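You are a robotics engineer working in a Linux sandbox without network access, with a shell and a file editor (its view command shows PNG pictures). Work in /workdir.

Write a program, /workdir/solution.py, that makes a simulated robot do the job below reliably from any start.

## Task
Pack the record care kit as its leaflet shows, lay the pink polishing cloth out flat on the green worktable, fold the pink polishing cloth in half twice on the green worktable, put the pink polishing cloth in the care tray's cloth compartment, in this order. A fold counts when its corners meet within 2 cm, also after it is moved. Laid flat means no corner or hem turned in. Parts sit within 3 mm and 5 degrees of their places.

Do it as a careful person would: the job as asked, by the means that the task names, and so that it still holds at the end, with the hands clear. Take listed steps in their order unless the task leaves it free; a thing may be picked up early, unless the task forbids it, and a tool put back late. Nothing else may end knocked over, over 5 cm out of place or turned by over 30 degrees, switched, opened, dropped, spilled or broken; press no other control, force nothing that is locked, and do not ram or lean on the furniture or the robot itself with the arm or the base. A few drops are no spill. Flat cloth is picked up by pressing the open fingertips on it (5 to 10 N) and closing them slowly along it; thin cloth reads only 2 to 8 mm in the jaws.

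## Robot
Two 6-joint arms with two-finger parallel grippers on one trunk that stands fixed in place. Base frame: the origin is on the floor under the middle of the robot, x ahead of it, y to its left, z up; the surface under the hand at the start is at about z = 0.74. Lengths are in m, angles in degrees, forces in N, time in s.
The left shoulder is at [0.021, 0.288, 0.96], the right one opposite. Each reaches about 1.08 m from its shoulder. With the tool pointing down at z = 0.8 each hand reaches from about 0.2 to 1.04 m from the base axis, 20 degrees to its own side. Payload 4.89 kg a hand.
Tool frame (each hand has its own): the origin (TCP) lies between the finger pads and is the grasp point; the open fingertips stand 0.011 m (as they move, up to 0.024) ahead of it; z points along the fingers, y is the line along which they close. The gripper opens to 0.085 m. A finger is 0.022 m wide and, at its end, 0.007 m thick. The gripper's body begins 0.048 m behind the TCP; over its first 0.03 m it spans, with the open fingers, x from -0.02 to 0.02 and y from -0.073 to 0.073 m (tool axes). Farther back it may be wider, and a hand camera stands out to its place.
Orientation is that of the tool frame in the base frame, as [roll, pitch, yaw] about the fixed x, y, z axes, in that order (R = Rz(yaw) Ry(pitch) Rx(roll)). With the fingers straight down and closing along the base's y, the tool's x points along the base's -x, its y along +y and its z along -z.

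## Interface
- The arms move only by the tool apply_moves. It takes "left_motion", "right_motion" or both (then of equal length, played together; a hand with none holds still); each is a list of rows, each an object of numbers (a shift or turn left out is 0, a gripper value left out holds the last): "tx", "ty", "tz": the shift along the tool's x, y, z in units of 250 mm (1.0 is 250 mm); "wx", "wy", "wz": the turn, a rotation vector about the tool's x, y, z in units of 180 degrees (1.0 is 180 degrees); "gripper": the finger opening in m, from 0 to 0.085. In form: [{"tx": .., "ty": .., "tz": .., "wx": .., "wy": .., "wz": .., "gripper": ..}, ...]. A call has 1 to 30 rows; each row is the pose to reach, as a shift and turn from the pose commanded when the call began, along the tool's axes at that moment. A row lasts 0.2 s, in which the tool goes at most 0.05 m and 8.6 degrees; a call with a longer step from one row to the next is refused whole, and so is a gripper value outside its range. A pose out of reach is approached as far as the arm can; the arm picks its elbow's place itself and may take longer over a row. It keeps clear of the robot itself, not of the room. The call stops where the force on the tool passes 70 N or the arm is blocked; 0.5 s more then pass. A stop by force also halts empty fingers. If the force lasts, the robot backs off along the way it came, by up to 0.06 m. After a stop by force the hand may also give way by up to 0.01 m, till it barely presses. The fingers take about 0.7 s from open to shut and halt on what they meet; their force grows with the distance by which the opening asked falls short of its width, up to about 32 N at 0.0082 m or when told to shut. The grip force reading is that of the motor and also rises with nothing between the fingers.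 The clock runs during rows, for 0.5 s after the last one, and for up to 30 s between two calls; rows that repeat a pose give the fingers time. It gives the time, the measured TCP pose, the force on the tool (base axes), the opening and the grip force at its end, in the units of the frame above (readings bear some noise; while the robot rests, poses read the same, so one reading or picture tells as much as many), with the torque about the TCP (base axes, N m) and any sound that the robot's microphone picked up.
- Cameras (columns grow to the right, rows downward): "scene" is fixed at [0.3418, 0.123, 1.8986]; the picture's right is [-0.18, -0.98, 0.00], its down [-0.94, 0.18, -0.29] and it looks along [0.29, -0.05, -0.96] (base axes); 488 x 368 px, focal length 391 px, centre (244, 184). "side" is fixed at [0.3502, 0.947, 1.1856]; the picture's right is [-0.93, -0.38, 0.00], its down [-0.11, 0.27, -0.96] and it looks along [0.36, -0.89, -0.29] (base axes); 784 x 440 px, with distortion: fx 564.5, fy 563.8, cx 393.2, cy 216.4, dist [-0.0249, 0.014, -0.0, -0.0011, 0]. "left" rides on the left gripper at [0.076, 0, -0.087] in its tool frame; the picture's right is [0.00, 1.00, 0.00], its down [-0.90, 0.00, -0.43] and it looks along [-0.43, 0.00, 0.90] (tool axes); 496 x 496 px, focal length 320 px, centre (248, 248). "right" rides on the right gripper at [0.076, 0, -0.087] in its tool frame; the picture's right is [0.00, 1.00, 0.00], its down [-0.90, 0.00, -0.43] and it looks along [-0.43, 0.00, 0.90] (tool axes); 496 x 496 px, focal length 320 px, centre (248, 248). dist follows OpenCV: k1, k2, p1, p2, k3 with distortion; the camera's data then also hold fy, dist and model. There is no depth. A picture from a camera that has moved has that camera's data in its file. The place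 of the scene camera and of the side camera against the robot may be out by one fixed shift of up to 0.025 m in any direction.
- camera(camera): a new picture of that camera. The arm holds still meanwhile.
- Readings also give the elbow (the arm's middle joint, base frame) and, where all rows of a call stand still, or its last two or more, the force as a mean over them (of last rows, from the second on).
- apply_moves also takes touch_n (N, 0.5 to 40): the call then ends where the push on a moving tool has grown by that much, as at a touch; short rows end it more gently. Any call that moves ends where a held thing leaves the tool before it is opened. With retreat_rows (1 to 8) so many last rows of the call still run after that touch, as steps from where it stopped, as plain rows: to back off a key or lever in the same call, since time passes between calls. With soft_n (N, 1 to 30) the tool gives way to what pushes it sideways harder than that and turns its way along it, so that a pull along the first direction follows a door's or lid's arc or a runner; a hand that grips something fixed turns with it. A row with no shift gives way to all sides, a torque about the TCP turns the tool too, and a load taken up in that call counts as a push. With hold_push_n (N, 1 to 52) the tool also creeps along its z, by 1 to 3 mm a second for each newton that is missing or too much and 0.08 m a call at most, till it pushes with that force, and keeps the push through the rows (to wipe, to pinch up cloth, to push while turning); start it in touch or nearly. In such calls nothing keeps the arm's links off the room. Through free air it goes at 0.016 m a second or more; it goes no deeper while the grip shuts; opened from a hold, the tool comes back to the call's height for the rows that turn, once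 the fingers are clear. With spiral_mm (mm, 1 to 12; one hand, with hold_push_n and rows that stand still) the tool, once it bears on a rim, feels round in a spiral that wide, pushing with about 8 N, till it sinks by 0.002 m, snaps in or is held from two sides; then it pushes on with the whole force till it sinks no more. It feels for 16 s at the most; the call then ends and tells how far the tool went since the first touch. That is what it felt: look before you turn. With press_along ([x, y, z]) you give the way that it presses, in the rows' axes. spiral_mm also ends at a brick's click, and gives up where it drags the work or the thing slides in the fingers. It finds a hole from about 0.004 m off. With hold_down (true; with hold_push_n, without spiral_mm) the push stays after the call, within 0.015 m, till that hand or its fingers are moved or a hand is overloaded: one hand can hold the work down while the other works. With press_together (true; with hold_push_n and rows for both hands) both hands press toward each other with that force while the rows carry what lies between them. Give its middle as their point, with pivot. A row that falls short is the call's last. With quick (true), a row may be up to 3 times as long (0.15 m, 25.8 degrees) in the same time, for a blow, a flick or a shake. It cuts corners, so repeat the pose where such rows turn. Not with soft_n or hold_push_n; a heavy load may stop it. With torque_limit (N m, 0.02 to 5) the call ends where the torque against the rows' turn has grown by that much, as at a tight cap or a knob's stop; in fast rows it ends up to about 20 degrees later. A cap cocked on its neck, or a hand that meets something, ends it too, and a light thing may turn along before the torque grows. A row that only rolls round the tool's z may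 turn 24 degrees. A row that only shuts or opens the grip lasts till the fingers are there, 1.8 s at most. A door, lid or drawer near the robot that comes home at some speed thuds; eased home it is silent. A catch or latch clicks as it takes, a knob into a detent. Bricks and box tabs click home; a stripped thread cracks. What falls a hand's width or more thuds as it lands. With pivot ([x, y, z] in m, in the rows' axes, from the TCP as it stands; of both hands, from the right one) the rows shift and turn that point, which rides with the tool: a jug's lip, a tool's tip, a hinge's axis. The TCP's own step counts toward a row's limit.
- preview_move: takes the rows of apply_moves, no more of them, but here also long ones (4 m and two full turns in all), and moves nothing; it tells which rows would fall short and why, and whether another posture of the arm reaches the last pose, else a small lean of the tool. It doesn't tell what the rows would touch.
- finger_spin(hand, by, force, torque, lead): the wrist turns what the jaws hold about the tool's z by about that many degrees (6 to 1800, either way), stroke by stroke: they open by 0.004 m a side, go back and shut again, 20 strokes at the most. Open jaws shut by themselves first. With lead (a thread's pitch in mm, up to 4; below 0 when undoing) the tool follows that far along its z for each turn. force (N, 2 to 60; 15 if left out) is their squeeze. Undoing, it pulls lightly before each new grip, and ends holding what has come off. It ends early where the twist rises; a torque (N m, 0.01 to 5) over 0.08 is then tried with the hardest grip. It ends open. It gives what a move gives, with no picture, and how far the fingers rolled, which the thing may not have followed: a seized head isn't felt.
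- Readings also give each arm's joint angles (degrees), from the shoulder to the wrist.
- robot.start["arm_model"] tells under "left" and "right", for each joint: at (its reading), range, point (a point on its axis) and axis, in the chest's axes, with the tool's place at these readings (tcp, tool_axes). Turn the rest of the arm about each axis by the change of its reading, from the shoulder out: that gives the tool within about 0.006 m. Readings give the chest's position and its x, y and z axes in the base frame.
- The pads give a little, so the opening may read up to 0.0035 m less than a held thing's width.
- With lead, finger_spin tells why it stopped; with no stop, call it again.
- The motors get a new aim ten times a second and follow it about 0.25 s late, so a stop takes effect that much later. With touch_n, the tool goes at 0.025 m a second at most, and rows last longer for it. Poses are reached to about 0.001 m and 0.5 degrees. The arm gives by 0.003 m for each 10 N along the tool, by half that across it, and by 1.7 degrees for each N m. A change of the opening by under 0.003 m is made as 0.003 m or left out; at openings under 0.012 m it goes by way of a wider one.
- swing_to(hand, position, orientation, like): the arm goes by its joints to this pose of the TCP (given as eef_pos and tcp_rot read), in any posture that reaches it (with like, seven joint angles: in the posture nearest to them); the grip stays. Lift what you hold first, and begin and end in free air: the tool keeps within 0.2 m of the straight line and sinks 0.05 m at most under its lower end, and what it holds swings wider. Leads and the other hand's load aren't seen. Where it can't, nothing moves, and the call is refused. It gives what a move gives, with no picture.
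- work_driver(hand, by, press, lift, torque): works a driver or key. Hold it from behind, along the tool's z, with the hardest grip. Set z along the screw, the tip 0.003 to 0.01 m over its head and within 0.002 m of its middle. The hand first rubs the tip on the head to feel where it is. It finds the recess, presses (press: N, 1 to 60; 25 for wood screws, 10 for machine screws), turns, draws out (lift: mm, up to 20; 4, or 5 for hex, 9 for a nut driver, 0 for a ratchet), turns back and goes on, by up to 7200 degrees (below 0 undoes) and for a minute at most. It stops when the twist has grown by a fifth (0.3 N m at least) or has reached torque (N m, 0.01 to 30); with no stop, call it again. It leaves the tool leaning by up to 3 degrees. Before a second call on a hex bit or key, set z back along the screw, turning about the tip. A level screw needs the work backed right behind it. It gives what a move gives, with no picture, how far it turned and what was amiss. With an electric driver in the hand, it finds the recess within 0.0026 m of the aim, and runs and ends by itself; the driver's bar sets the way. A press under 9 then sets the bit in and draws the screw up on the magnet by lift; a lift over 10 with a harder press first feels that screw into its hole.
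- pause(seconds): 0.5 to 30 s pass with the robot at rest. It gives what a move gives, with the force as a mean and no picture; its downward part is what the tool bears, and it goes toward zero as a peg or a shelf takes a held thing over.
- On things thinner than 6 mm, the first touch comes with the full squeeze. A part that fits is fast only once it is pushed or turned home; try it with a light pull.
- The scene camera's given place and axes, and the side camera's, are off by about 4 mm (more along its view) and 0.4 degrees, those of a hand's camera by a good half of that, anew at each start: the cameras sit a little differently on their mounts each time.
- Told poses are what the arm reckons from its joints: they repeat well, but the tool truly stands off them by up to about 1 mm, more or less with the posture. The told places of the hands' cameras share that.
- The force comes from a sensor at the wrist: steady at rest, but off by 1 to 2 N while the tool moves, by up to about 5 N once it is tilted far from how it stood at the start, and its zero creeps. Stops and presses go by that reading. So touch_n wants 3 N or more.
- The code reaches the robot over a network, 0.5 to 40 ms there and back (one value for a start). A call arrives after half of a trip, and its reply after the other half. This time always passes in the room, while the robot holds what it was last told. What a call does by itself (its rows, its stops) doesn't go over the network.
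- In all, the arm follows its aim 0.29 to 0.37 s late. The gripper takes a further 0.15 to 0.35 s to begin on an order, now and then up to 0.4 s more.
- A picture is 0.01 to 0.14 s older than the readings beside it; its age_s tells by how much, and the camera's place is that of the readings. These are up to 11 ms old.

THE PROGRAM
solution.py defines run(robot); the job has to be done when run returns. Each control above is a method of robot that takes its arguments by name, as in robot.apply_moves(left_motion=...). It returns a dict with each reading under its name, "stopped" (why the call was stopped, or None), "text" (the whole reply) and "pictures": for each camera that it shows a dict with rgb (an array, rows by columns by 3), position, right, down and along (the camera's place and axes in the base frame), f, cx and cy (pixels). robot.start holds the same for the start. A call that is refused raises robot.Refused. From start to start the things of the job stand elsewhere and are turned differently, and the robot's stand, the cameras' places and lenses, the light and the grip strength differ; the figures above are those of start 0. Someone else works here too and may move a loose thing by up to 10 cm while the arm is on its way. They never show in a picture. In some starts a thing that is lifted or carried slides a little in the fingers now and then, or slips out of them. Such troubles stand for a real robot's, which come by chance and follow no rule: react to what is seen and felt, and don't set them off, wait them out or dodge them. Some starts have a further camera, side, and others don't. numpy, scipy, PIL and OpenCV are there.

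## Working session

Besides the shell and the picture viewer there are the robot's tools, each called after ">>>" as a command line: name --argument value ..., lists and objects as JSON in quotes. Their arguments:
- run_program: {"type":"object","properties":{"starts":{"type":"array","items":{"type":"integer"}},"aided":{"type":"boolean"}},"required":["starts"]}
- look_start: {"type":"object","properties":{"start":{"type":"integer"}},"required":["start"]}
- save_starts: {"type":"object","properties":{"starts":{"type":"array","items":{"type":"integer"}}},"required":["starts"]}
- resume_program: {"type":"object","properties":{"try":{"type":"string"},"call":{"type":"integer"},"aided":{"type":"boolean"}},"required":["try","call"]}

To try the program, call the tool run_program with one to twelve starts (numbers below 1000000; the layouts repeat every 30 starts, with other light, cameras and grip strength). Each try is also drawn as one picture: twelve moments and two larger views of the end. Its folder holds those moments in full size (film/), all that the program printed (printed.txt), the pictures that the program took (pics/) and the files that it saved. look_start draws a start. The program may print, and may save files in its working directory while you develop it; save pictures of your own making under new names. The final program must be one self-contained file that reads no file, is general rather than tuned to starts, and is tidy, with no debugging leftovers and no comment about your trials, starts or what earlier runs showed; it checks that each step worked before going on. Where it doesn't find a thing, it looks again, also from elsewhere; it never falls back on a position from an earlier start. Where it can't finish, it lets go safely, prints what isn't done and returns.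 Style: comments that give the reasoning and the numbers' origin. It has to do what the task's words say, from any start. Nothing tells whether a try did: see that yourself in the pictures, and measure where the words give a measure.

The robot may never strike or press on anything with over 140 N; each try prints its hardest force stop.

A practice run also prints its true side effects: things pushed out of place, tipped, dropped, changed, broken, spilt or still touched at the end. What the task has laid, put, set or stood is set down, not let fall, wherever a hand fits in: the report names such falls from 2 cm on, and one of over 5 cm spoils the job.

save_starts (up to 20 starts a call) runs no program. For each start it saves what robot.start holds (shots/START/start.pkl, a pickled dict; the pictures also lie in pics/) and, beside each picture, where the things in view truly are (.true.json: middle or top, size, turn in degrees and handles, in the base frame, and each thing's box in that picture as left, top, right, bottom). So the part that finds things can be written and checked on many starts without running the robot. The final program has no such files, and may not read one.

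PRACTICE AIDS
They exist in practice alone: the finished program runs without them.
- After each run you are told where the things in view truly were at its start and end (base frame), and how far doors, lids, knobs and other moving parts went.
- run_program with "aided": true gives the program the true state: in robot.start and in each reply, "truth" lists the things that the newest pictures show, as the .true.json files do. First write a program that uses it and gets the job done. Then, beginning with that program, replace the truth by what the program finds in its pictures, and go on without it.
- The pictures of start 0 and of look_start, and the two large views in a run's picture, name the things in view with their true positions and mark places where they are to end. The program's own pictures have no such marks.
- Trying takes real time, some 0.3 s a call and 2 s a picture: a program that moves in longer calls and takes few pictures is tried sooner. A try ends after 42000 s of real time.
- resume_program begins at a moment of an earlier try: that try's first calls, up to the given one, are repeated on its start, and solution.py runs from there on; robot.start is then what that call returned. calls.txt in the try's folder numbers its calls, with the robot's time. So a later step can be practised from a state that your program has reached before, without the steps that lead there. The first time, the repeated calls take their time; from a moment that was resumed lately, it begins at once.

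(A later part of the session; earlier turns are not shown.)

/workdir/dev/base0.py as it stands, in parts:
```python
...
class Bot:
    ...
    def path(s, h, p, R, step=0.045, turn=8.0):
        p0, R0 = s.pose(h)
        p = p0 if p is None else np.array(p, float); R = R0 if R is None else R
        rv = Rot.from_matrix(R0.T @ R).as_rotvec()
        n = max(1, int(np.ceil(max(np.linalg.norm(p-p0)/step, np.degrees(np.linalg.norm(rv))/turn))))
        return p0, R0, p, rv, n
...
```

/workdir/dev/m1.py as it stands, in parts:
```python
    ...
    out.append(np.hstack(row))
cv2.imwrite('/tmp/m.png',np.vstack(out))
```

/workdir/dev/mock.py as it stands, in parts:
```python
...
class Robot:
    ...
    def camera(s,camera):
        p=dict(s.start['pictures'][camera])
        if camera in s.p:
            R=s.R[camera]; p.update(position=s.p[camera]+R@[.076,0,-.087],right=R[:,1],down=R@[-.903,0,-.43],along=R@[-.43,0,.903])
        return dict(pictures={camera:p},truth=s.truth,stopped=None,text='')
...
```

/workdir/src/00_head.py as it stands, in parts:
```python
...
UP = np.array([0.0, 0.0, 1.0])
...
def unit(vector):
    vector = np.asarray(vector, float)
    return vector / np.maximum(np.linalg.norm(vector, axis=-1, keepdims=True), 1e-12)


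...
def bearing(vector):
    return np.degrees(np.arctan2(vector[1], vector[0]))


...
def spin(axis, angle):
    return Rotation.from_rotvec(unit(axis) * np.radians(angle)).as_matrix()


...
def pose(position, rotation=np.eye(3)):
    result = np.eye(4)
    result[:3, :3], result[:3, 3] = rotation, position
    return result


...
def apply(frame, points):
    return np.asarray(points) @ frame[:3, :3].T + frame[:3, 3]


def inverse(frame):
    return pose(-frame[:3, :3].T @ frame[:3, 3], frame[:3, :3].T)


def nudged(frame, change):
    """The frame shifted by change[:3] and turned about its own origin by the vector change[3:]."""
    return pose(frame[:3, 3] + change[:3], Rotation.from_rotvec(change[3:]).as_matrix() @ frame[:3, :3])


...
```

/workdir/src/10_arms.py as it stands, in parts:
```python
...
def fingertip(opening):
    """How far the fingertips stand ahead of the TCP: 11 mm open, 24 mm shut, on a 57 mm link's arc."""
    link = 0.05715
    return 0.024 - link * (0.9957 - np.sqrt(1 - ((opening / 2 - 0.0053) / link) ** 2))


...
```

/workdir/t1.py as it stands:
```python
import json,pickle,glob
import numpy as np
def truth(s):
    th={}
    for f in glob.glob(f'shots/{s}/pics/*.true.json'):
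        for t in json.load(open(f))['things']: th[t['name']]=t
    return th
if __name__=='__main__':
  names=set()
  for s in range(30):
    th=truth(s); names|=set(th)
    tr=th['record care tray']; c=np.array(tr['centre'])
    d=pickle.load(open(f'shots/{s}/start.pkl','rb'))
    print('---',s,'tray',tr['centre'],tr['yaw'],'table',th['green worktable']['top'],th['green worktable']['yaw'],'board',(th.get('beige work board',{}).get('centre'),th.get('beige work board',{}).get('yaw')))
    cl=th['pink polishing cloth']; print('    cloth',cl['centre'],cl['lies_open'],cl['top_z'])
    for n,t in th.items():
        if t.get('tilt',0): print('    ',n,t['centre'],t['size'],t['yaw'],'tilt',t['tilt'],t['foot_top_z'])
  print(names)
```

>>> run_program --starts '[0,8,13,27,12]' --aided true

```text
start 0: the program ran to its end; ended at 62 s after 65 calls; force stops 0; side effects: none; picture: runs/013_start0/film.png
truly, at the start (base frame, m): record care tray middle [0.677, -0.2, 0.761], turned -90.0 degrees; blue cleaner bottle middle [0.448, 0.067, 0.788], turned -36.0 degrees; orange cleaner bottle middle [0.53, -0.385, 0.776], turned -93.0 degrees; yellow stylus brush middle [0.54, -0.08, 0.774], turned -18.0 degrees; silver record weight middle [0.465, -0.03, 0.768], turned -87.0 degrees; black stylus scale middle [0.465, -0.365, 0.76], turned -84.0 degrees; walnut record brush middle [0.462, -0.221, 0.765], turned -85.0 degrees; green bubble level middle [0.448, -0.094, 0.76], turned -167.0 degrees; brass spindle adapter middle [0.53, -0.31, 0.765], turned -88.0 degrees; red stylus box middle [0.521, -0.135, 0.762], turned 92.0 degrees; purple stylus gel pot middle [0.533, -0.232, 0.762], turned -95.0 degrees; pink polishing cloth middle [0.774,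 0.306, 0.758], its own corners [[0.811, 0.411, 0.741], [0.788, 0.335, 0.741], [0.833, 0.23, 0.741], [0.701, 0.235, 0.772]], 26% lying open; green worktable top [0.72, -0.18, 0.74], turned -90.0 degrees; care tray's cloth compartment top [0.677, -0.079, 0.755], turned -90.0 degrees; beige work board middle [0.605, -0.2, 0.744], turned -90.0 degrees
truly, at the end (base frame, m): record care tray middle [0.677, -0.2, 0.761], turned -90.0 degrees; blue cleaner bottle middle [0.448, 0.067, 0.788], turned -36.0 degrees; orange cleaner bottle middle [0.53, -0.385, 0.776], turned -93.0 degrees; yellow stylus brush middle [0.54, -0.08, 0.774], turned -18.0 degrees; silver record weight middle [0.465, -0.03, 0.768], turned -87.0 degrees; black stylus scale middle [0.465, -0.365, 0.76], turned -84.0 degrees; walnut record brush middle [0.462, -0.221, 0.765], turned -85.0 degrees; green bubble level middle [0.448, -0.094, 0.76], turned -167.0 degrees; brass spindle adapter middle [0.53, -0.31, 0.765], turned -88.0 degrees; red stylus box middle [0.521, -0.135, 0.762], turned 92.0 degrees; purple stylus gel pot middle [0.533, -0.232, 0.762], turned -95.0 degrees; pink polishing cloth middle [0.774, 0.306, 0.758], its own corners [[0.811, 0.411, 0.741], [0.788, 0.335, 0.741], [0.833, 0.23, 0.741], [0.701, 0.235, 0.772]], 26% lying open; green worktable top [0.72, -0.18, 0.74], turned -90.0 degrees; care tray's cloth compartment top [0.677, -0.079, 0.755], turned -90.0 degrees; beige work board middle [0.605, -0.2, 0.744], turned -90.0 degrees

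start 8: the program ran to its end; ended at 66 s after 65 calls; force stops 0; side effects: fan leaflet was pushed out of place; picture: runs/013_start8/film.png
truly, at the start (base frame, m): record care tray middle [0.577, -0.2, 0.761], turned -90.0 degrees; blue cleaner bottle middle [0.428, 0.098, 0.758], turned -180.0 degrees; orange cleaner bottle middle [0.43, -0.385, 0.776], turned -93.0 degrees; yellow stylus brush middle [0.43, -0.082, 0.774], turned -90.0 degrees; silver record weight middle [0.322, -0.013, 0.766], turned 14.0 degrees; black stylus scale middle [0.359, -0.427, 0.758], turned -156.0 degrees; walnut record brush middle [0.365, -0.24, 0.765], turned -94.0 degrees; green bubble level middle [0.32, -0.086, 0.756], turned -101.0 degrees; brass spindle adapter middle [0.43, -0.31, 0.765], turned -88.0 degrees; red stylus box middle [0.42, -0.128, 0.762], turned -131.0 degrees; purple stylus gel pot middle [0.433, -0.232, 0.762], turned -95.0 degrees; pink polishing cloth middle [0.675, 0.321, 0.756], its own corners [[0.704, 0.432, 0.742], [0.715, 0.345, 0.744], [0.736, 0.227, 0.741], [0.58, 0.34, 0.741]], 33% lying open; green worktable top [0.62, -0.18, 0.74], turned -90.0 degrees; care tray's cloth compartment top [0.577, -0.079, 0.755], turned -90.0 degrees; care kit leaflet middle [1.008, 0.258, 0.975], turned -90.0 degrees; box leaflet middle [0.995, -0.63, 0.975], turned -90.0 degrees
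truly, at the end (base frame, m): record care tray middle [0.577, -0.2, 0.761], turned -90.0 degrees; blue cleaner bottle middle [0.428, 0.098, 0.758], turned -180.0 degrees; orange cleaner bottle middle [0.43, -0.385, 0.776], turned -93.0 degrees; yellow stylus brush middle [0.43, -0.082, 0.774], turned -90.0 degrees; silver record weight middle [0.322, -0.013, 0.766], turned 14.0 degrees; black stylus scale middle [0.359, -0.427, 0.758], turned -156.0 degrees; walnut record brush middle [0.365, -0.24, 0.765], turned -94.0 degrees; green bubble level middle [0.32, -0.086, 0.756], turned -101.0 degrees; brass spindle adapter middle [0.43, -0.31, 0.765], turned -88.0 degrees; red stylus box middle [0.42, -0.128, 0.762], turned -131.0 degrees; purple stylus gel pot middle [0.433, -0.232, 0.762], turned -95.0 degrees; pink polishing cloth middle [0.675, 0.321, 0.756], its own corners [[0.704, 0.432, 0.742], [0.715, 0.345, 0.744], [0.736, 0.227, 0.741], [0.58, 0.34, 0.741]], 33% lying open; green worktable top [0.62, -0.18, 0.74], turned -90.0 degrees; care tray's cloth compartment top [0.577, -0.079, 0.755], turned -90.0 degrees; beige work board middle [0.505, -0.2, 0.744], turned -90.0 degrees

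start 13: the program ran to its end; ended at 53 s after 60 calls; force stops 0; side effects: none; picture: runs/013_start13/film.png
truly, at the start (base frame, m): record care tray middle [0.627, -0.25, 0.761], turned -90.0 degrees; blue cleaner bottle middle [0.515, 0.022, 0.788], turned 137.0 degrees; orange cleaner bottle middle [0.491, -0.442, 0.776], turned -176.0 degrees; yellow stylus brush middle [0.48, -0.132, 0.774], turned -90.0 degrees; silver record weight middle [0.389, -0.107, 0.768], turned 171.0 degrees; black stylus scale middle [0.408, -0.485, 0.756], turned 180.0 degrees; walnut record brush middle [0.415, -0.29, 0.765], turned -94.0 degrees; green bubble level middle [0.392, -0.18, 0.76], turned 19.0 degrees; brass spindle adapter middle [0.48, -0.36, 0.765], turned -88.0 degrees; red stylus box middle [0.493, -0.195, 0.762], turned -111.0 degrees; purple stylus gel pot middle [0.487, -0.292, 0.762], turned 122.0 degrees; pink polishing cloth middle [0.679, 0.285, 0.757], its own corners [[0.685, 0.404, 0.741], [0.703, 0.303, 0.741], [0.764, 0.221, 0.741], [0.58, 0.271, 0.741]], 33% lying open; green worktable top [0.67, -0.23, 0.74], turned -90.0 degrees; care tray's cloth compartment top [0.627, -0.129, 0.755], turned -90.0 degrees; beige work board middle [0.555, -0.25, 0.744], turned -90.0 degrees
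truly, at the end (base frame, m): record care tray middle [0.627, -0.25, 0.761], turned -90.0 degrees; blue cleaner bottle middle [0.515, 0.022, 0.788], turned 137.0 degrees; orange cleaner bottle middle [0.491, -0.442, 0.776], turned -176.0 degrees; yellow stylus brush middle [0.48, -0.132, 0.774], turned -90.0 degrees; silver record weight middle [0.389, -0.107, 0.768], turned 171.0 degrees; black stylus scale middle [0.408, -0.485, 0.756], turned 180.0 degrees; walnut record brush middle [0.415, -0.29, 0.765], turned -94.0 degrees; green bubble level middle [0.392, -0.18, 0.76], turned 19.0 degrees; brass spindle adapter middle [0.48, -0.36, 0.765], turned -88.0 degrees; red stylus box middle [0.493, -0.195, 0.762], turned -111.0 degrees; purple stylus gel pot middle [0.487, -0.292, 0.762], turned 122.0 degrees; pink polishing cloth middle [0.679, 0.285, 0.757], its own corners [[0.685, 0.404, 0.741], [0.703, 0.303, 0.741], [0.764, 0.221, 0.741], [0.58, 0.271, 0.741]], 33% lying open; green worktable top [0.67, -0.23, 0.74], turned -90.0 degrees; care tray's cloth compartment top [0.627, -0.129, 0.755], turned -90.0 degrees; beige work board middle [0.555, -0.25, 0.744], turned -90.0 degrees

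start 27: the program ran to its end; ended at 56 s after 59 calls; force stops 0; side effects: none; picture: runs/013_start27/film.png
truly, at the start (base frame, m): record care tray middle [0.627, -0.2, 0.761], turned -90.0 degrees; blue cleaner bottle middle [0.431, 0.144, 0.788], turned 63.0 degrees; orange cleaner bottle middle [0.488, -0.399, 0.776], turned 5.0 degrees; yellow stylus brush middle [0.48, -0.082, 0.774], turned -90.0 degrees; silver record weight middle [0.519, 0.099, 0.759], turned 47.0 degrees; black stylus scale middle [0.415, -0.442, 0.756], turned -147.0 degrees; walnut record brush middle [0.415, -0.24, 0.765], turned -94.0 degrees; green bubble level middle [0.373, -0.13, 0.757], turned -163.0 degrees; brass spindle adapter middle [0.48, -0.31, 0.765], turned -88.0 degrees; red stylus box middle [0.48, -0.148, 0.762], turned -85.0 degrees; purple stylus gel pot middle [0.483, -0.232, 0.762], turned -95.0 degrees; pink polishing cloth middle [0.692, 0.347, 0.76], its own corners [[0.701, 0.459, 0.741], [0.699, 0.364, 0.741], [0.774, 0.281, 0.741], [0.594, 0.339, 0.742]], 32% lying open; green worktable top [0.67, -0.18, 0.74], turned -90.0 degrees; care tray's cloth compartment top [0.627, -0.079, 0.755], turned -90.0 degrees; beige work board middle [0.555, -0.2, 0.744], turned -90.0 degrees
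truly, at the end (base frame, m): record care tray middle [0.627, -0.2, 0.761], turned -90.0 degrees; blue cleaner bottle middle [0.431, 0.144, 0.788], turned 63.0 degrees; orange cleaner bottle middle [0.488, -0.399, 0.776], turned 5.0 degrees; yellow stylus brush middle [0.48, -0.082, 0.774], turned -90.0 degrees; silver record weight middle [0.519, 0.099, 0.759], turned 47.0 degrees; black stylus scale middle [0.415, -0.442, 0.756], turned -147.0 degrees; walnut record brush middle [0.415, -0.24, 0.765], turned -94.0 degrees; green bubble level middle [0.373, -0.13, 0.757], turned -163.0 degrees; brass spindle adapter middle [0.48, -0.31, 0.765], turned -88.0 degrees; red stylus box middle [0.48, -0.148, 0.762], turned -85.0 degrees; purple stylus gel pot middle [0.483, -0.232, 0.762], turned -95.0 degrees; pink polishing cloth middle [0.692, 0.347, 0.76], its own corners [[0.701, 0.459, 0.741], [0.699, 0.364, 0.741], [0.774, 0.281, 0.741], [0.594, 0.339, 0.742]], 32% lying open; green worktable top [0.67, -0.18, 0.74], turned -90.0 degrees; care tray's cloth compartment top [0.627, -0.079, 0.755], turned -90.0 degrees; beige work board middle [0.555, -0.2, 0.744], turned -90.0 degrees; blue album cassette middle [0.542, 0.136, 0.477], turned -1.0 degrees

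start 12: the program ran to its end; ended at 53 s after 60 calls; force stops 0; side effects: none; picture: runs/013_start12/film.png
truly, at the start (base frame, m): record care tray middle [0.534, -0.21, 0.761], turned 95.0 degrees; blue cleaner bottle middle [0.466, 0.149, 0.788], turned -174.0 degrees; orange cleaner bottle middle [0.38, -0.335, 0.776], turned -93.0 degrees; yellow stylus brush middle [0.366, -0.007, 0.774], turned -1.0 degrees; silver record weight middle [0.306, 0.046, 0.768], turned -168.0 degrees; black stylus scale middle [0.315, -0.315, 0.76], turned -84.0 degrees; walnut record brush middle [0.315, -0.19, 0.765], turned -94.0 degrees; green bubble level middle [0.289, -0.069, 0.76], turned 53.0 degrees; brass spindle adapter middle [0.38, -0.26, 0.765], turned -88.0 degrees; red stylus box middle [0.38, -0.098, 0.762], turned -85.0 degrees; purple stylus gel pot middle [0.383, -0.182, 0.762], turned -95.0 degrees; pink polishing cloth middle [0.549, 0.414, 0.759], its own corners [[0.546, 0.527, 0.743], [0.581, 0.445, 0.741], [0.633, 0.349, 0.741], [0.474, 0.373, 0.741]], 30% lying open; green worktable top [0.57, -0.13, 0.74], turned -90.0 degrees; care tray's cloth compartment top [0.544, -0.33, 0.755], turned 95.0 degrees; beige work board middle [0.455, -0.15, 0.744], turned -90.0 degrees
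truly, at the end (base frame, m): record care tray middle [0.534, -0.21, 0.761], turned 95.0 degrees; blue cleaner bottle middle [0.466, 0.149, 0.788], turned -174.0 degrees; orange cleaner bottle middle [0.38, -0.335, 0.776], turned -93.0 degrees; yellow stylus brush middle [0.366, -0.007, 0.774], turned -1.0 degrees; silver record weight middle [0.306, 0.046, 0.768], turned -168.0 degrees; black stylus scale middle [0.315, -0.315, 0.76], turned -84.0 degrees; walnut record brush middle [0.327, -0.133, 0.765], turned -94.0 degrees; green bubble level middle [0.289, -0.069, 0.76], turned 53.0 degrees; brass spindle adapter middle [0.38, -0.26, 0.765], turned -88.0 degrees; red stylus box middle [0.38, -0.098, 0.762], turned -85.0 degrees; purple stylus gel pot middle [0.383, -0.182, 0.762], turned -95.0 degrees; pink polishing cloth middle [0.549, 0.414, 0.759], its own corners [[0.546, 0.527, 0.743], [0.581, 0.445, 0.741], [0.633, 0.349, 0.741], [0.474, 0.373, 0.741]], 30% lying open; green worktable top [0.57, -0.13, 0.74], turned -90.0 degrees; care tray's cloth compartment top [0.544, -0.33, 0.755], turned 95.0 degrees; beige work board middle [0.455, -0.15, 0.744], turned -90.0 degrees
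```

```bash
cd /workdir; ls runs | tail -5; head -n 16 runs/013_start0/log.txt | cut -c1-200; for d in runs/013*; do grep real $d/log.txt | tail -n 1 | cut -c1-100; ls -l --time-style=full-iso $d/v001.pkl $d/log.txt | cut -c30-90; done
```

```text
013_start0
013_start12
013_start13
013_start27
013_start8
 [1] apply 8 {'quick': True} real 6/6 t 2.3  ('l', [0.3998, 0.5799, 1.0496], [-179.8, 0.1, 180.0], [-0.2, 0.2, -0.3], 0.0853) ('r', [0.5, -0.3802, 1.1202], [179.9, -11.9, -179.9], [-1.3, 0.0, 0.5], 0.
 [2] pic v001 right over0
 [3] pic v002 scene scene
 [4] apply 6 {'quick': True} real 5/12 t 4.3  ('r', [0.4998, -0.0597, 1.1196], [179.9, -11.9, -179.9], [-0.8, -0.2, 0.5], 0.0853)
 [5] pic v003 right over1
 [6] apply 6 {'quick': True} real 4/17 t 6.3  ('r', [0.6968, -0.2853, 0.9297], [179.9, -0.2, 180.0], [-0.2, -0.1, 0.6], 0.0853)
 [7] pic v004 right tray0
 [8] apply 7 {'quick': True} real 5/24 t 8.5  ('r', [0.6672, -0.2678, 0.9001], [-179.9, 0.0, -60.0], [0.3, 0.4, 0.5], 0.0853)
 [9] pic v005 right tray120
 [10] apply 13 {'quick': True} real 8/33 t 11.8  ('r', [0.6703, -0.3036, 0.88], [180.0, 0.0, 69.9], [-0.7, 0.4, 0.3], 0.0853)
 [11] pic v006 right tray-110
 [12] apply 4 {'quick': True} real 4/38 t 13.4  ('r', [0.5881, -0.347, 0.8901], [-179.8, 0.1, 123.4], [-0.5, 0.1, 0.8], 0.0853)
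 [13] pic v007 right orange cleaner bottle/0
 [14] apply 3 {'quick': True} real 3/43 t 14.8  ('r', [0.5304, -0.3846, 0.8354], [-179.9, 0.0, 134.0], [0.7, 0.4, 0.8], 0.0605)
 [15] pic v008 right orange cleaner bottle/1
 [16] apply 1  real 4/47 t 16.4  ('r', [0.53, -0.3851, 0.88], [-179.9, 0.0, 134.0], [-0.7, 0.0, 0.5], 0.0853)
 [64] apply 5 {'quick': True} real 4/179 t 61.6  ('r', [0.4026, -0.071, 0.8792], [-179.8, 30.2, -180
10 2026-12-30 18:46:52.021682700 +0000 runs/013_start0/log.tx
16 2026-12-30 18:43:58.507454592 +0000 runs/013_start0/v001.p
 [59] apply 2 {'quick': True} real 3/158 t 52.7  ('r', [0.4655, 0.1488, 0.8748], [179.8, 0.1, -175.1
58 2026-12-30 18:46:30.639165794 +0000 runs/013_start12/log.t
51 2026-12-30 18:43:58.266539677 +0000 runs/013_start12/v001.
 [59] apply 2 {'quick': True} real 5/160 t 53.1  ('r', [0.515, 0.0213, 0.875], [-179.9, -0.1, 140.1]
85 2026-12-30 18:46:33.643633235 +0000 runs/013_start13/log.t
85 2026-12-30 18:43:59.330109023 +0000 runs/013_start13/v001.
 [58] apply 2 {'quick': True} real 5/164 t 56.4  ('r', [0.431, 0.1439, 0.8753], [-179.8, 0.1, 140.2]
68 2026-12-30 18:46:40.875797554 +0000 runs/013_start27/log.t
43 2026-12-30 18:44:04.528437483 +0000 runs/013_start27/v001.
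 [64] apply 2 {'quick': True} real 4/199 t 66.2  ('r', [0.4276, 0.0971, 0.8721], [-179.8, 0.3, 130.3
29 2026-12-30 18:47:11.688605398 +0000 runs/013_start8/log.tx
47 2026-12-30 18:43:57.084266187 +0000 runs/013_start8/v001.p
```

```bash
cd /workdir; python - <<'E'
from t1 import truth
import collections
for s in range(30):
    for n,t in truth(s).items():
        if 'leaflet' in n and (s in(8,0,12) or 'fan' in n): print(s,n,t.get('centre'),t.get('size'),t.get('yaw'),t.get('foot_top_z'))
E
cat runs/013_start8/printed.txt | head; grep -c . runs/013_start8/log.txt; awk '/apply/' runs/013_start8/log.txt | cut -c1-130 | tail -n 22; ls runs/013_start8/film
```

```text
8 care kit leaflet [1.008, 0.258, 0.975] [0.42, 0.193, 0.265] -90.0 [0.842, 1.107]
8 box leaflet [0.995, -0.63, 0.975] [0.42, 0.193, 0.265] -90.0 [0.842, 1.107]
65
 [29] apply 3 {'quick': True} real 3/98 t 31.1  ('r', [0.4293, -0.3109, 0.8336], [-179.8, 0.2, 132.6], [-0.3, 0.3, 0.1], 0.0464)
 [31] apply 1  real 5/104 t 32.6  ('r', [0.4293, -0.311, 0.879], [-179.8, 0.3, 132.6], [-0.5, 0.3, 0.3], 0.0851)
 [32] apply 4 {'quick': True} real 4/107 t 34.1  ('r', [0.3503, -0.1726, 0.8884], [-179.6, 0.1, -167.9], [-0.2, -0.4, -0.3], 0.085
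 [34] apply 3 {'quick': True} real 5/113 t 36.1  ('r', [0.3643, -0.2411, 0.8339], [-179.6, -0.1, -178.0], [-0.2, -0.1, -0.1], 0.04
 [36] apply 1  real 3/118 t 37.7  ('r', [0.3647, -0.2413, 0.8787], [-179.5, -0.2, -178.0], [-0.5, -0.1, 0.2], 0.0851)
 [37] apply 3 {'quick': True} real 3/120 t 39.0  ('r', [0.3927, -0.1761, 0.8883], [-179.7, -0.4, -144.8], [0.0, 0.1, -0.2], 0.0851
 [39] apply 3 {'quick': True} real 5/126 t 41.0  ('r', [0.4325, -0.2329, 0.8332], [-179.9, -0.1, -144.4], [-0.1, 0.2, 0.3], 0.0425
 [41] apply 1  real 5/132 t 43.0  ('r', [0.4328, -0.233, 0.8788], [-179.8, -0.1, -144.4], [-0.3, -0.2, -0.2], 0.0851)
 [42] apply 6 {'quick': True} real 6/137 t 44.9  ('r', [0.4797, -0.0936, 0.8876], [-179.5, 0.4, 120.1], [-0.2, -0.3, 0.1], 0.0851)
 [44] apply 3 {'quick': True} real 3/141 t 46.3  ('r', [0.4197, -0.129, 0.8331], [180.0, 0.4, 107.5], [0.2, -0.2, 0.1], 0.0533)
 [46] apply 1  real 4/146 t 47.9  ('r', [0.4197, -0.1292, 0.878], [-179.9, 0.4, 107.5], [-0.7, 0.1, 0.1], 0.0851)
 [47] apply 8 {'quick': True} real 5/152 t 50.2  ('r', [0.2677, -0.0398, 0.8879], [-179.8, -0.4, -132.2], [-0.2, -0.3, -0.2], 0.08
 [49] apply 3 {'quick': True} real 4/157 t 51.5  ('r', [0.3195, -0.0873, 0.8327], [-180.0, -0.2, -108.0], [0.1, 0.0, 0.4], 0.0572)
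 [51] apply 1  real 4/162 t 53.1  ('r', [0.3195, -0.0872, 0.878], [-180.0, -0.2, -108.0], [-0.2, 0.0, 0.0], 0.0851)
 [52] apply 5 {'quick': True} real 5/167 t 54.8  ('r', [0.4379, -0.0131, 0.888], [-179.9, -0.1, 173.4], [-0.4, -0.8, 0.1], 0.0851)
 [54] apply 3 {'quick': True} real 3/171 t 56.1  ('r', [0.4291, -0.0834, 0.8329], [-179.7, -0.1, -167.8], [-0.1, -0.3, 0.2], 0.065
 [56] apply 1  real 4/176 t 57.7  ('r', [0.4298, -0.0832, 0.8779], [-179.6, -0.1, -167.8], [0.1, -0.9, -0.1], 0.0851)
 [57] apply 5 {'quick': True} real 4/181 t 59.4  ('r', [0.3775, 0.0282, 0.8875], [-179.9, 0.2, 126.8], [0.1, -0.7, 0.4], 0.0851)
 [59] apply 3 {'quick': True} real 5/187 t 61.4  ('r', [0.3214, -0.0143, 0.8327], [-179.9, 0.1, 98.5], [-0.1, 0.0, 0.4], 0.0553)
 [61] apply 1  real 3/191 t 63.0  ('r', [0.3213, -0.0144, 0.8776], [-179.9, 0.2, 98.5], [0.3, -0.1, -0.2], 0.0851)
 [62] apply 4 {'quick': True} real 3/194 t 64.4  ('r', [0.4687, 0.1534, 0.8867], [-179.6, 0.0, 143.2], [-0.1, -0.2, 0.4], 0.0851)
 [64] apply 2 {'quick': True} real 4/199 t 66.2  ('r', [0.4276, 0.0971, 0.8721], [-179.8, 0.3, 130.3], [0.0, 0.3, 0.1], 0.0671)
00_0s.png
01_2s.png
02_8s.png
03_14s.png
04_20s.png
05_25s.png
06_36s.png
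07_43s.png
08_50s.png
09_56s.png
10_61s.png
11_66s.png
```

View /workdir/runs/013_start8/film.png

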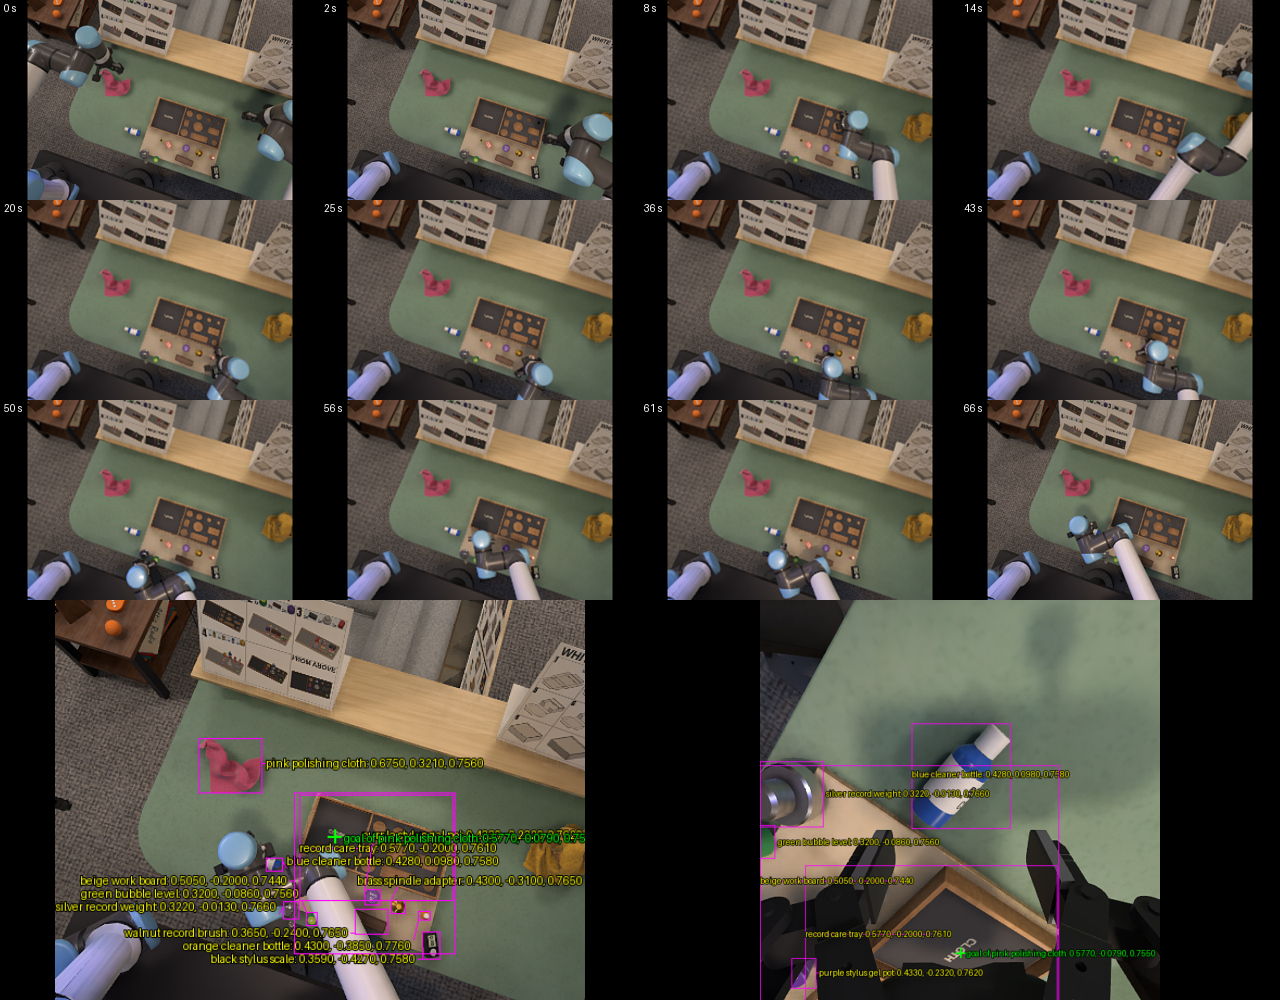

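```bash
cd /workdir; sed -n 12,17p runs/013_start8/log.txt | cut -c1-170; cat > dev/util.py <<'E'
import pickle,glob,sys,numpy as np,cv2
def load(f):
    d=pickle.load(open(f,'rb')); d['pic']['rgb']=cv2.imdecode(d['pic']['rgb'],1); return d
def views(run): return [load(f) for f in sorted(glob.glob(f'/workdir/runs/{run}/v*.pkl'))]
def sheet(ims,cols,path='/tmp/m.png',scale=1.0,labels=None):
    h=max(i.shape[0] for i in ims); w=max(i.shape[1] for i in ims); rows=-(-len(ims)//cols)
    out=np.zeros((rows*h,cols*w,3),'u1')
    for k,i in enumerate(ims):
        i=np.ascontiguousarray(i if i.ndim==3 else np.dstack([i]*3)).astype('u1').copy()
        if labels: cv2.putText(i,str(labels[k]),(3,13),0,.45,(255,255,0),1)
        out[k//cols*h:k//cols*h+i.shape[0],k%cols*w:k%cols*w+i.shape[1]]=i
    if scale!=1: out=cv2.resize(out,None,fx=scale,fy=scale,interpolation=cv2.INTER_AREA if scale<1 else cv2.INTER_CUBIC)
    cv2.imwrite(path,out[...,::-1])
E
python - <<'E'
import sys; sys.path.insert(0,'dev')
from util import *
V=[v for v in views('013_start0') if v['tag']=='prof']
sheet([v['pic']['rgb'][:330] for v in V],3,scale=1.25)
E
```

```text
 [12] apply 8 {'quick': True} real 6/42 t 14.1  ('r', [0.9593, -0.5572, 0.891], [-179.7, 0.4, -165.5], [-2.0, -0.6, 2.7], 0.086)
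 [13] pic v007 right box leaflet/0
 [14] apply 3 {'quick': True} real 5/47 t 15.7  ('r', [0.9604, -0.5601, 0.886], [179.9, 0.5, -167.1], [-0.8, 1.2, 1.9], 0.0596)
 [15] pic v008 right box leaflet/1
 [16] apply 1  real 5/53 t 17.3  ('r', [0.9604, -0.5602, 0.8806], [180.0, 0.4, -167.1], [-1.3, 0.6, 1.3], 0.0851)
 [17] apply 9 {'quick': True} real 7/61 t 20.1  ('r', [0.418, -0.3915, 0.8888], [179.9, 0.5, 121.9], [-0.2, -0.3, 0.3], 0.0851)
```

View /tmp/m.png

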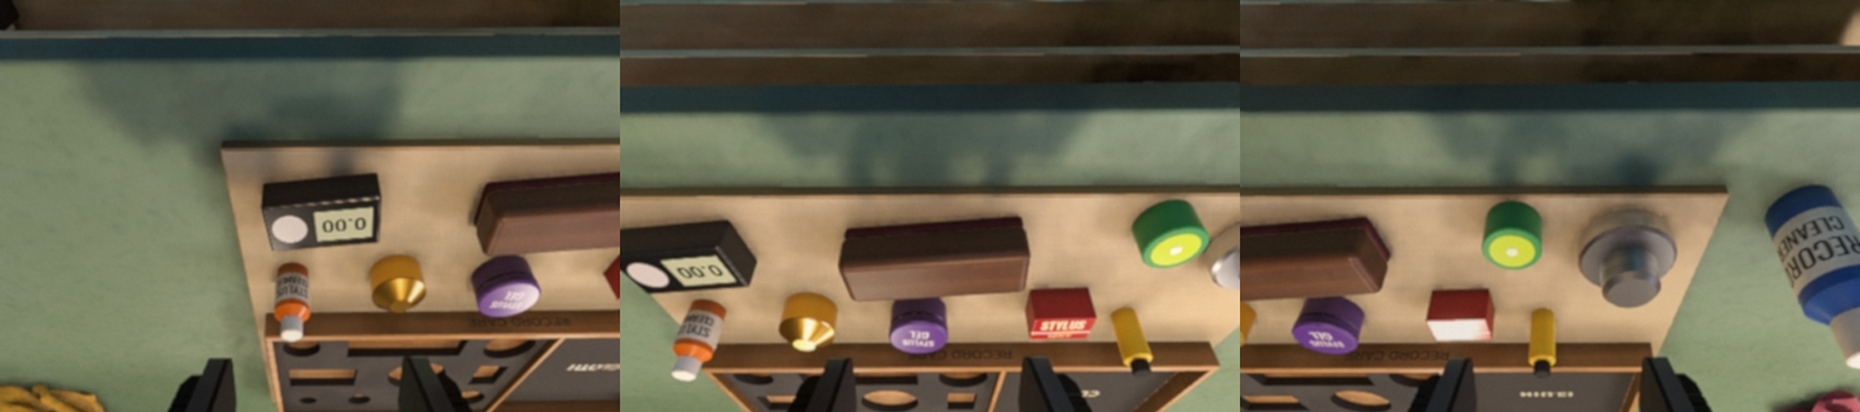

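```bash
cd /workdir && cat > src/20_view.py <<'E'
# ------------------------------------------------------------------------------------------------
# Pictures
# ------------------------------------------------------------------------------------------------

TABLE_Z = 0.740
BOARD_Z = 0.749                     # the work board under the tray is 9 mm thick
CAMERA_IN_TOOL = pose([0.076, 0.0, -0.087],
                      np.column_stack([[0, 1, 0], unit([-0.903, 0, -0.43]), unit([-0.43, 0, 0.903])]))


def hand_blocks(opening):
    """The gripper as convex blocks in its tool frame, each given by its eight corners.

    Pad and body sizes are those of the data sheet; the links between them thicken outward.
    """
    half, tip = opening / 2, fingertip(opening)
    knuckle = max(half + 0.031, 0.064)
    stations = [(tip, 0.011, half, half + 0.007), (tip - 0.018, 0.011, half, half + 0.009),
                (tip - 0.040, 0.015, half, half + 0.020), (-0.048, 0.020, 0.004, knuckle)]
    blocks = [[(x * width, side * y, z) for z, width, inner, outer in pair for x in (-1, 1) for y in (inner, outer)]
              for side in (-1, 1) for pair in zip(stations, stations[1:])]
    for xs, y, zs in (((-0.020, 0.020), knuckle, (-0.048, -0.078)), ((-0.040, 0.040), 0.060, (-0.078, -0.16))):
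        blocks.append([(x, side * y, z) for z in zs for x in xs for side in (-1, 1)])
    return np.array(blocks)


class View:
    """A picture with its camera. `mount` corrects the told place of a hand camera."""

    def __init__(self, picture, mount=np.eye(4), opening=None):
        self.rgb = picture["rgb"].astype(np.float32)
        self.told = pose(picture["position"], np.column_stack([picture[k] for k in ("right", "down", "along")]))
        self.told[:3, :3] = Rotation.from_matrix(self.told[:3, :3]).as_matrix()
        self.frame = self.told @ mount
        self.focal = picture["f"]
        self.centre = np.array([picture["cx"], picture["cy"]]) - 0.5
        self.clear = np.ones(self.rgb.shape[:2], np.float32)
        if opening is not None:
            for block in hand_blocks(opening)[:-1]:
                self.hide(apply(self.told @ inverse(CAMERA_IN_TOOL), block), margin=9)
        self.smooth = cv2.GaussianBlur(self.rgb, (0, 0), 1.0)

    @property
    def eye(self):
        return self.frame[:3, 3]

    def project(self, points, frame=None):
        frame = self.frame if frame is None else frame
        local = (np.asarray(points) - frame[:3, 3]) @ frame[:3, :3]
        return local[..., :2] / np.maximum(local[..., 2:], 1e-3) * self.focal + self.centre

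    def on_plane(self, pixels, z):
        """Where the rays through these pixels meet the level plane at height z."""
        flat = (np.asarray(pixels, float) - self.centre) / self.focal
        rays = np.concatenate([flat, np.ones_like(flat[..., :1])], -1) @ self.frame[:3, :3].T
        return self.eye + rays * ((z - self.eye[2]) / np.minimum(rays[..., 2:], -1e-3))

    def hide(self, points, margin=3):
        """Mark the outline of something convex as blocking the view."""
        hull = cv2.convexHull(np.clip(self.project(points), -5000, 5000).astype(np.int32))
        cv2.fillConvexPoly(self.clear, hull, 0.0)
        cv2.polylines(self.clear, [hull], True, 0.0, 2 * margin)

    @staticmethod
    def sample(image, pixels):
        """Bilinear values of an image at an array of pixels; zero outside it."""
        flat = np.asarray(pixels, np.float32).reshape(-1, 2)
        padded = np.resize(flat, (len(flat) // 1024 + 1, 1024, 2)) if len(flat) else np.zeros((1, 1, 2), np.float32)
        values = cv2.remap(image, padded, None, cv2.INTER_LINEAR)
        return values.reshape(-1, *image.shape[2:])[:len(flat)].reshape(np.shape(pixels)[:-1] + image.shape[2:])

    def sees(self, pixels):
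        return self.sample(self.clear, pixels) > 0.99

    def normals(self, points, tangents):
        """Pixels of points on edges, and the edges' normals in the picture."""
        pixels = self.project(points)
        along = unit(self.project(points + 1e-4 * tangents) - pixels)
        return pixels, along[:, ::-1] * [1, -1]

    def find_edges(self, pixels, normals, reach, strength):
        """Search along each normal for the nearest strong step.

        strength turns the colour steps (point, offset, rgb) into numbers. Returns the pixels found
        and a weight for each, from 0 (nothing there) to 1.
        """
        offsets = np.arange(-reach - 1, reach + 1.01, 0.5)
        line = pixels[:, None] + normals[:, None] * offsets[:, None]
        colours = self.sample(self.smooth, line)
        steps = strength(colours[:, 2:] - colours[:, :-2])
        offsets = offsets[2:-2]
        before, middle, after = steps[:, :-2], steps[:, 1:-1], steps[:, 2:]
        peaks = np.where((middle >= before) & (middle > after), np.maximum(middle, 0), 0)
        best = np.argmax(np.sqrt(peaks) * np.exp(-0.5 * (offsets / (0.8 * reach)) ** 2), axis=1)
        a, b, c, height = (values[np.arange(len(best)), best] for values in (before, middle, after, peaks))
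        found = offsets[best] + 0.25 * (a - c) / np.minimum(a - 2 * b + c, -1e-6) * (height > 0)
        weight = height ** 2 / (height ** 2 + 5.0 ** 2)     # grain makes steps of 1 or 2 grey levels
        return pixels + normals * found[:, None], weight * self.sees(line[:, 0]) * self.sees(line[:, -1])


def robust_step(residuals, size, weights, scale, stiffness=0.0):
    """The change of `size` numbers that best cancels residuals(change); those beyond `scale` count little."""
    base = residuals(np.zeros(size))
    slope = np.column_stack([(residuals(1e-5 * axis) - base) / 1e-5 for axis in np.eye(size)])
    change = np.zeros(size)
    for _ in range(4):
        trust = weights / (1 + ((base + slope @ change) / scale) ** 2)
        change = -np.linalg.solve(slope.T @ (slope * trust[:, None]) + np.eye(size) * (stiffness + 1e-3),
                                  slope.T @ (trust * base))
    return change


class Plan:
    """A level grid on the table, for pictures straightened to a view from above."""

    def __init__(self, low, high, cell):
        self.low, self.cell = np.array(low, float), cell
        self.shape = tuple(np.ceil((np.array(high) - self.low) / cell).astype(int))
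        self.points = self.place(np.moveaxis(np.indices(self.shape), 0, -1))

    def place(self, index):
        return self.low + np.asarray(index) * self.cell

    def index(self, points):
        return (np.asarray(points)[..., :2] - self.low) / self.cell

    def read(self, image, points):
        return View.sample(image.astype(np.float32), self.index(points)[..., ::-1])

    def straighten(self, view, image, z):
        """The image as it falls on the plane at height z, and where the view covers that plane."""
        pixels = view.project(np.dstack([self.points, np.full(self.shape, z)]))
        return view.sample(image, pixels), view.sees(pixels)


E
cat > /tmp/tray_fit.py <<'E'
import sys; sys.path.insert(0,'/workdir/dev')
from util import *
for f in('00_head','10_arms','20_view'): exec(open(f'/workdir/src/{f}.py').read())
np.set_printoptions(precision=2,suppress=True,linewidth=200)
# u,v,a,b (b=0 round)
G=np.array([[.176,-.058,.0345,0],[.085,-.059,.1045,.0365],[-.006,-.058,.0445,0],[-.009,0,.0285,.0425],[.062,0,.0585,0],[.157,.002,.0685,.0385],[-.0075,.059,.0405,0],[.052,.059,.0385,0],[.113,.059,.0265,0],[.172,.059,.0205,0],
 [.083,0,.24,.178],[-.1225,0,.164,.178]])
Z=np.array([.755,.765,.773,.755])
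def outline(g):
    u,v,a,b=g
    if b==0:
        t=np.linspace(0,2*np.pi,28,endpoint=False); n=np.c_[np.cos(t),np.sin(t)]; return n*a/2+[u,v],n
    P=[];N=[]
    for n in([1,0],[0,1],[-1,0],[0,-1]):
        n=np.array(n);t=n[::-1]; s=np.linspace(-.4,.4,14 if a<.15 else 30)[:,None]
        P.append([u,v]+(n/2+t*s)*[a,b]); N.append(np.tile(n,(len(s),1)))
    return np.vstack(P),np.vstack(N)
def inside(g,p):
    d=p[:,:2]-g[:2]
    return np.hypot(*d.T)-g[2]/2 if g[3]==0 else (abs(d)-g[2:]/2).max(1)
def levels(k,Z): return (Z[0],Z[1]) if k<10 else (Z[1],Z[2]) if k==10 else (Z[3],Z[2])
runs=['013_start%d'%s for s in(0,8,13,27,12)]
D=[]
for r in runs:
    vs=[v for v in views(r) if v['tag'].startswith(('tray','over'))]
    t=vs[0]['all']['record care tray']
    D.append(dict(V=[View(v['pic'],opening=v['last']['right_finger_gap']) for v in vs],T=pose([*t['centre'][:2],0],spin(UP,t['yaw'])),M=np.eye(4),t=t))
free=np.zeros(G.shape,bool)|True; free[:,3]=G[:,3]>0; free[4,:2]=False
for it,reach in enumerate([8,6,4,3,3,2,2]):
    obs=[]
    for j,d in enumerate(D):
        for V in d['V']:
            V.frame=V.told@d['M']; eye=apply(inverse(d['T']),V.eye)
            for k,g in enumerate(G):
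                P,N=outline(g); lo,hi=levels(k,Z); top=((eye[:2]-P)*N).sum(1)>0
                z=np.where(top,hi,lo); o=np.where(top,lo,hi); P3=np.c_[P,z]
                ok=inside(g,P3+(eye-P3)*((o-z)/(eye[2]-z))[:,None])<1e-4
                px,nn=V.normals(apply(d['T'],P3),np.c_[-N[:,1],N[:,0],0*z]@d['T'][:3,:3].T)
                out=V.project(apply(d['T'],P3+1e-3*np.c_[N,0*z]))-px; nn*=np.sign((out*nn).sum(1))[:,None]
                f,w=V.find_edges(px,nn*(-1 if k<10 else 1),reach,lambda s:s@[.8,0,-.5])
                obs.append((j,V,k,top,f,nn,w*ok))
    ng=free.sum()+3 if it>1 else 0
    def unpack(c):
        G2=G.copy(); Z2=Z.copy()
        if ng: G2[free]+=c[45:45+ng-3]; Z2[[0,1,3]]+=c[-3:]
        return G2,Z2,[nudged(d['T'],np.array([c[9*j],c[9*j+1],0,0,0,c[9*j+2]])) for j,d in enumerate(D)],[nudged(d['M'],c[9*j+3:9*j+9]) for j,d in enumerate(D)]
    def res(c):
        G2,Z2,T,M=unpack(c); O=[outline(g)[0] for g in G2]; out=[]
        for j,V,k,top,f,nn,w in obs:
            lo,hi=levels(k,Z2); out.append(((V.project(apply(T[j],np.c_[O[k],np.where(top,hi,lo)]),V.told@M[j])-f)*nn).sum(1))
        return np.concatenate(out)
    w=np.concatenate([o[-1] for o in obs]); c=robust_step(res,45+ng,w,reach/4)
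    G,Z,T,M=unpack(c); r=res(0*c) if 0 else None
    for d,t,m in zip(D,T,M): d['T'],d['M']=t,m
    r=res(0*c); print(it,'median',np.median(abs(r[w>.5])),(w>.5).sum())
print(G*1000,Z*1000)
for d in D: print((d['T'][:2,3]-d['t']['centre'][:2])*1000,round(bearing(d['T'][:2,0]),2),d['t']['yaw'],'mount',d['M'][:3,3]*1000,Rotation.from_matrix(d['M'][:3,:3]).as_rotvec(degrees=True))
pickle.dump({r:d['M'] for r,d in zip(runs,D)},open('/tmp/mounts.pkl','wb'))
E
time python /tmp/tray_fit.py
```

```text
0 median 0.9133497894870177 10372
1 median 0.8206250072463683 10708
2 median 0.3305040893357264 10487
3 median 0.31434227715037166 10670
4 median 0.27349592037951026 10802
5 median 0.22366574913049145 10429
6 median 0.21977935093824813 10264
[[ 177.32  -60.22   33.71    0.  ]
 [  83.99  -60.18  104.27   35.96]
 [  -8.18  -58.05   43.88    0.  ]
 [ -10.2     0.08   28.29   42.01]
 [  62.      0.     57.88    0.  ]
 [ 157.31    1.92   68.07   38.1 ]
 [  -8.13   60.13   39.9     0.  ]
 [  52.01   60.12   37.85    0.  ]
 [ 114.23   59.96   25.58    0.  ]
 [ 172.28   60.09   19.58    0.  ]
 [  82.12    3.11  245.82  181.4 ]
 [-124.32    1.87  166.57  176.82]] [755.17 764.52 773.   752.42]
[-1.   -2.26] -89.89 -90.0 mount [-1.83 -0.15 -0.76] [ 0.29 -0.1   0.26]
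[-2.49 -1.86] -89.99 -90.0 mount [-1.03  0.72 -3.73] [-0.1   0.28 -0.02]
[-2.23 -2.11] -89.93 -90.0 mount [-1.04 -0.55 -7.16] [-0.17 -0.19  0.23]
[-1.09 -2.06] -89.9 -90.0 mount [0.31 0.41 2.53] [ 0.61  0.1  -0.17]
[2.23 3.38] 94.58 95.0 mount [-0.31 -1.52  0.52] [-0.26 -0.03  0.26]
real	0m5.620s
user	0m6.078s
sys	0m0.357s
```

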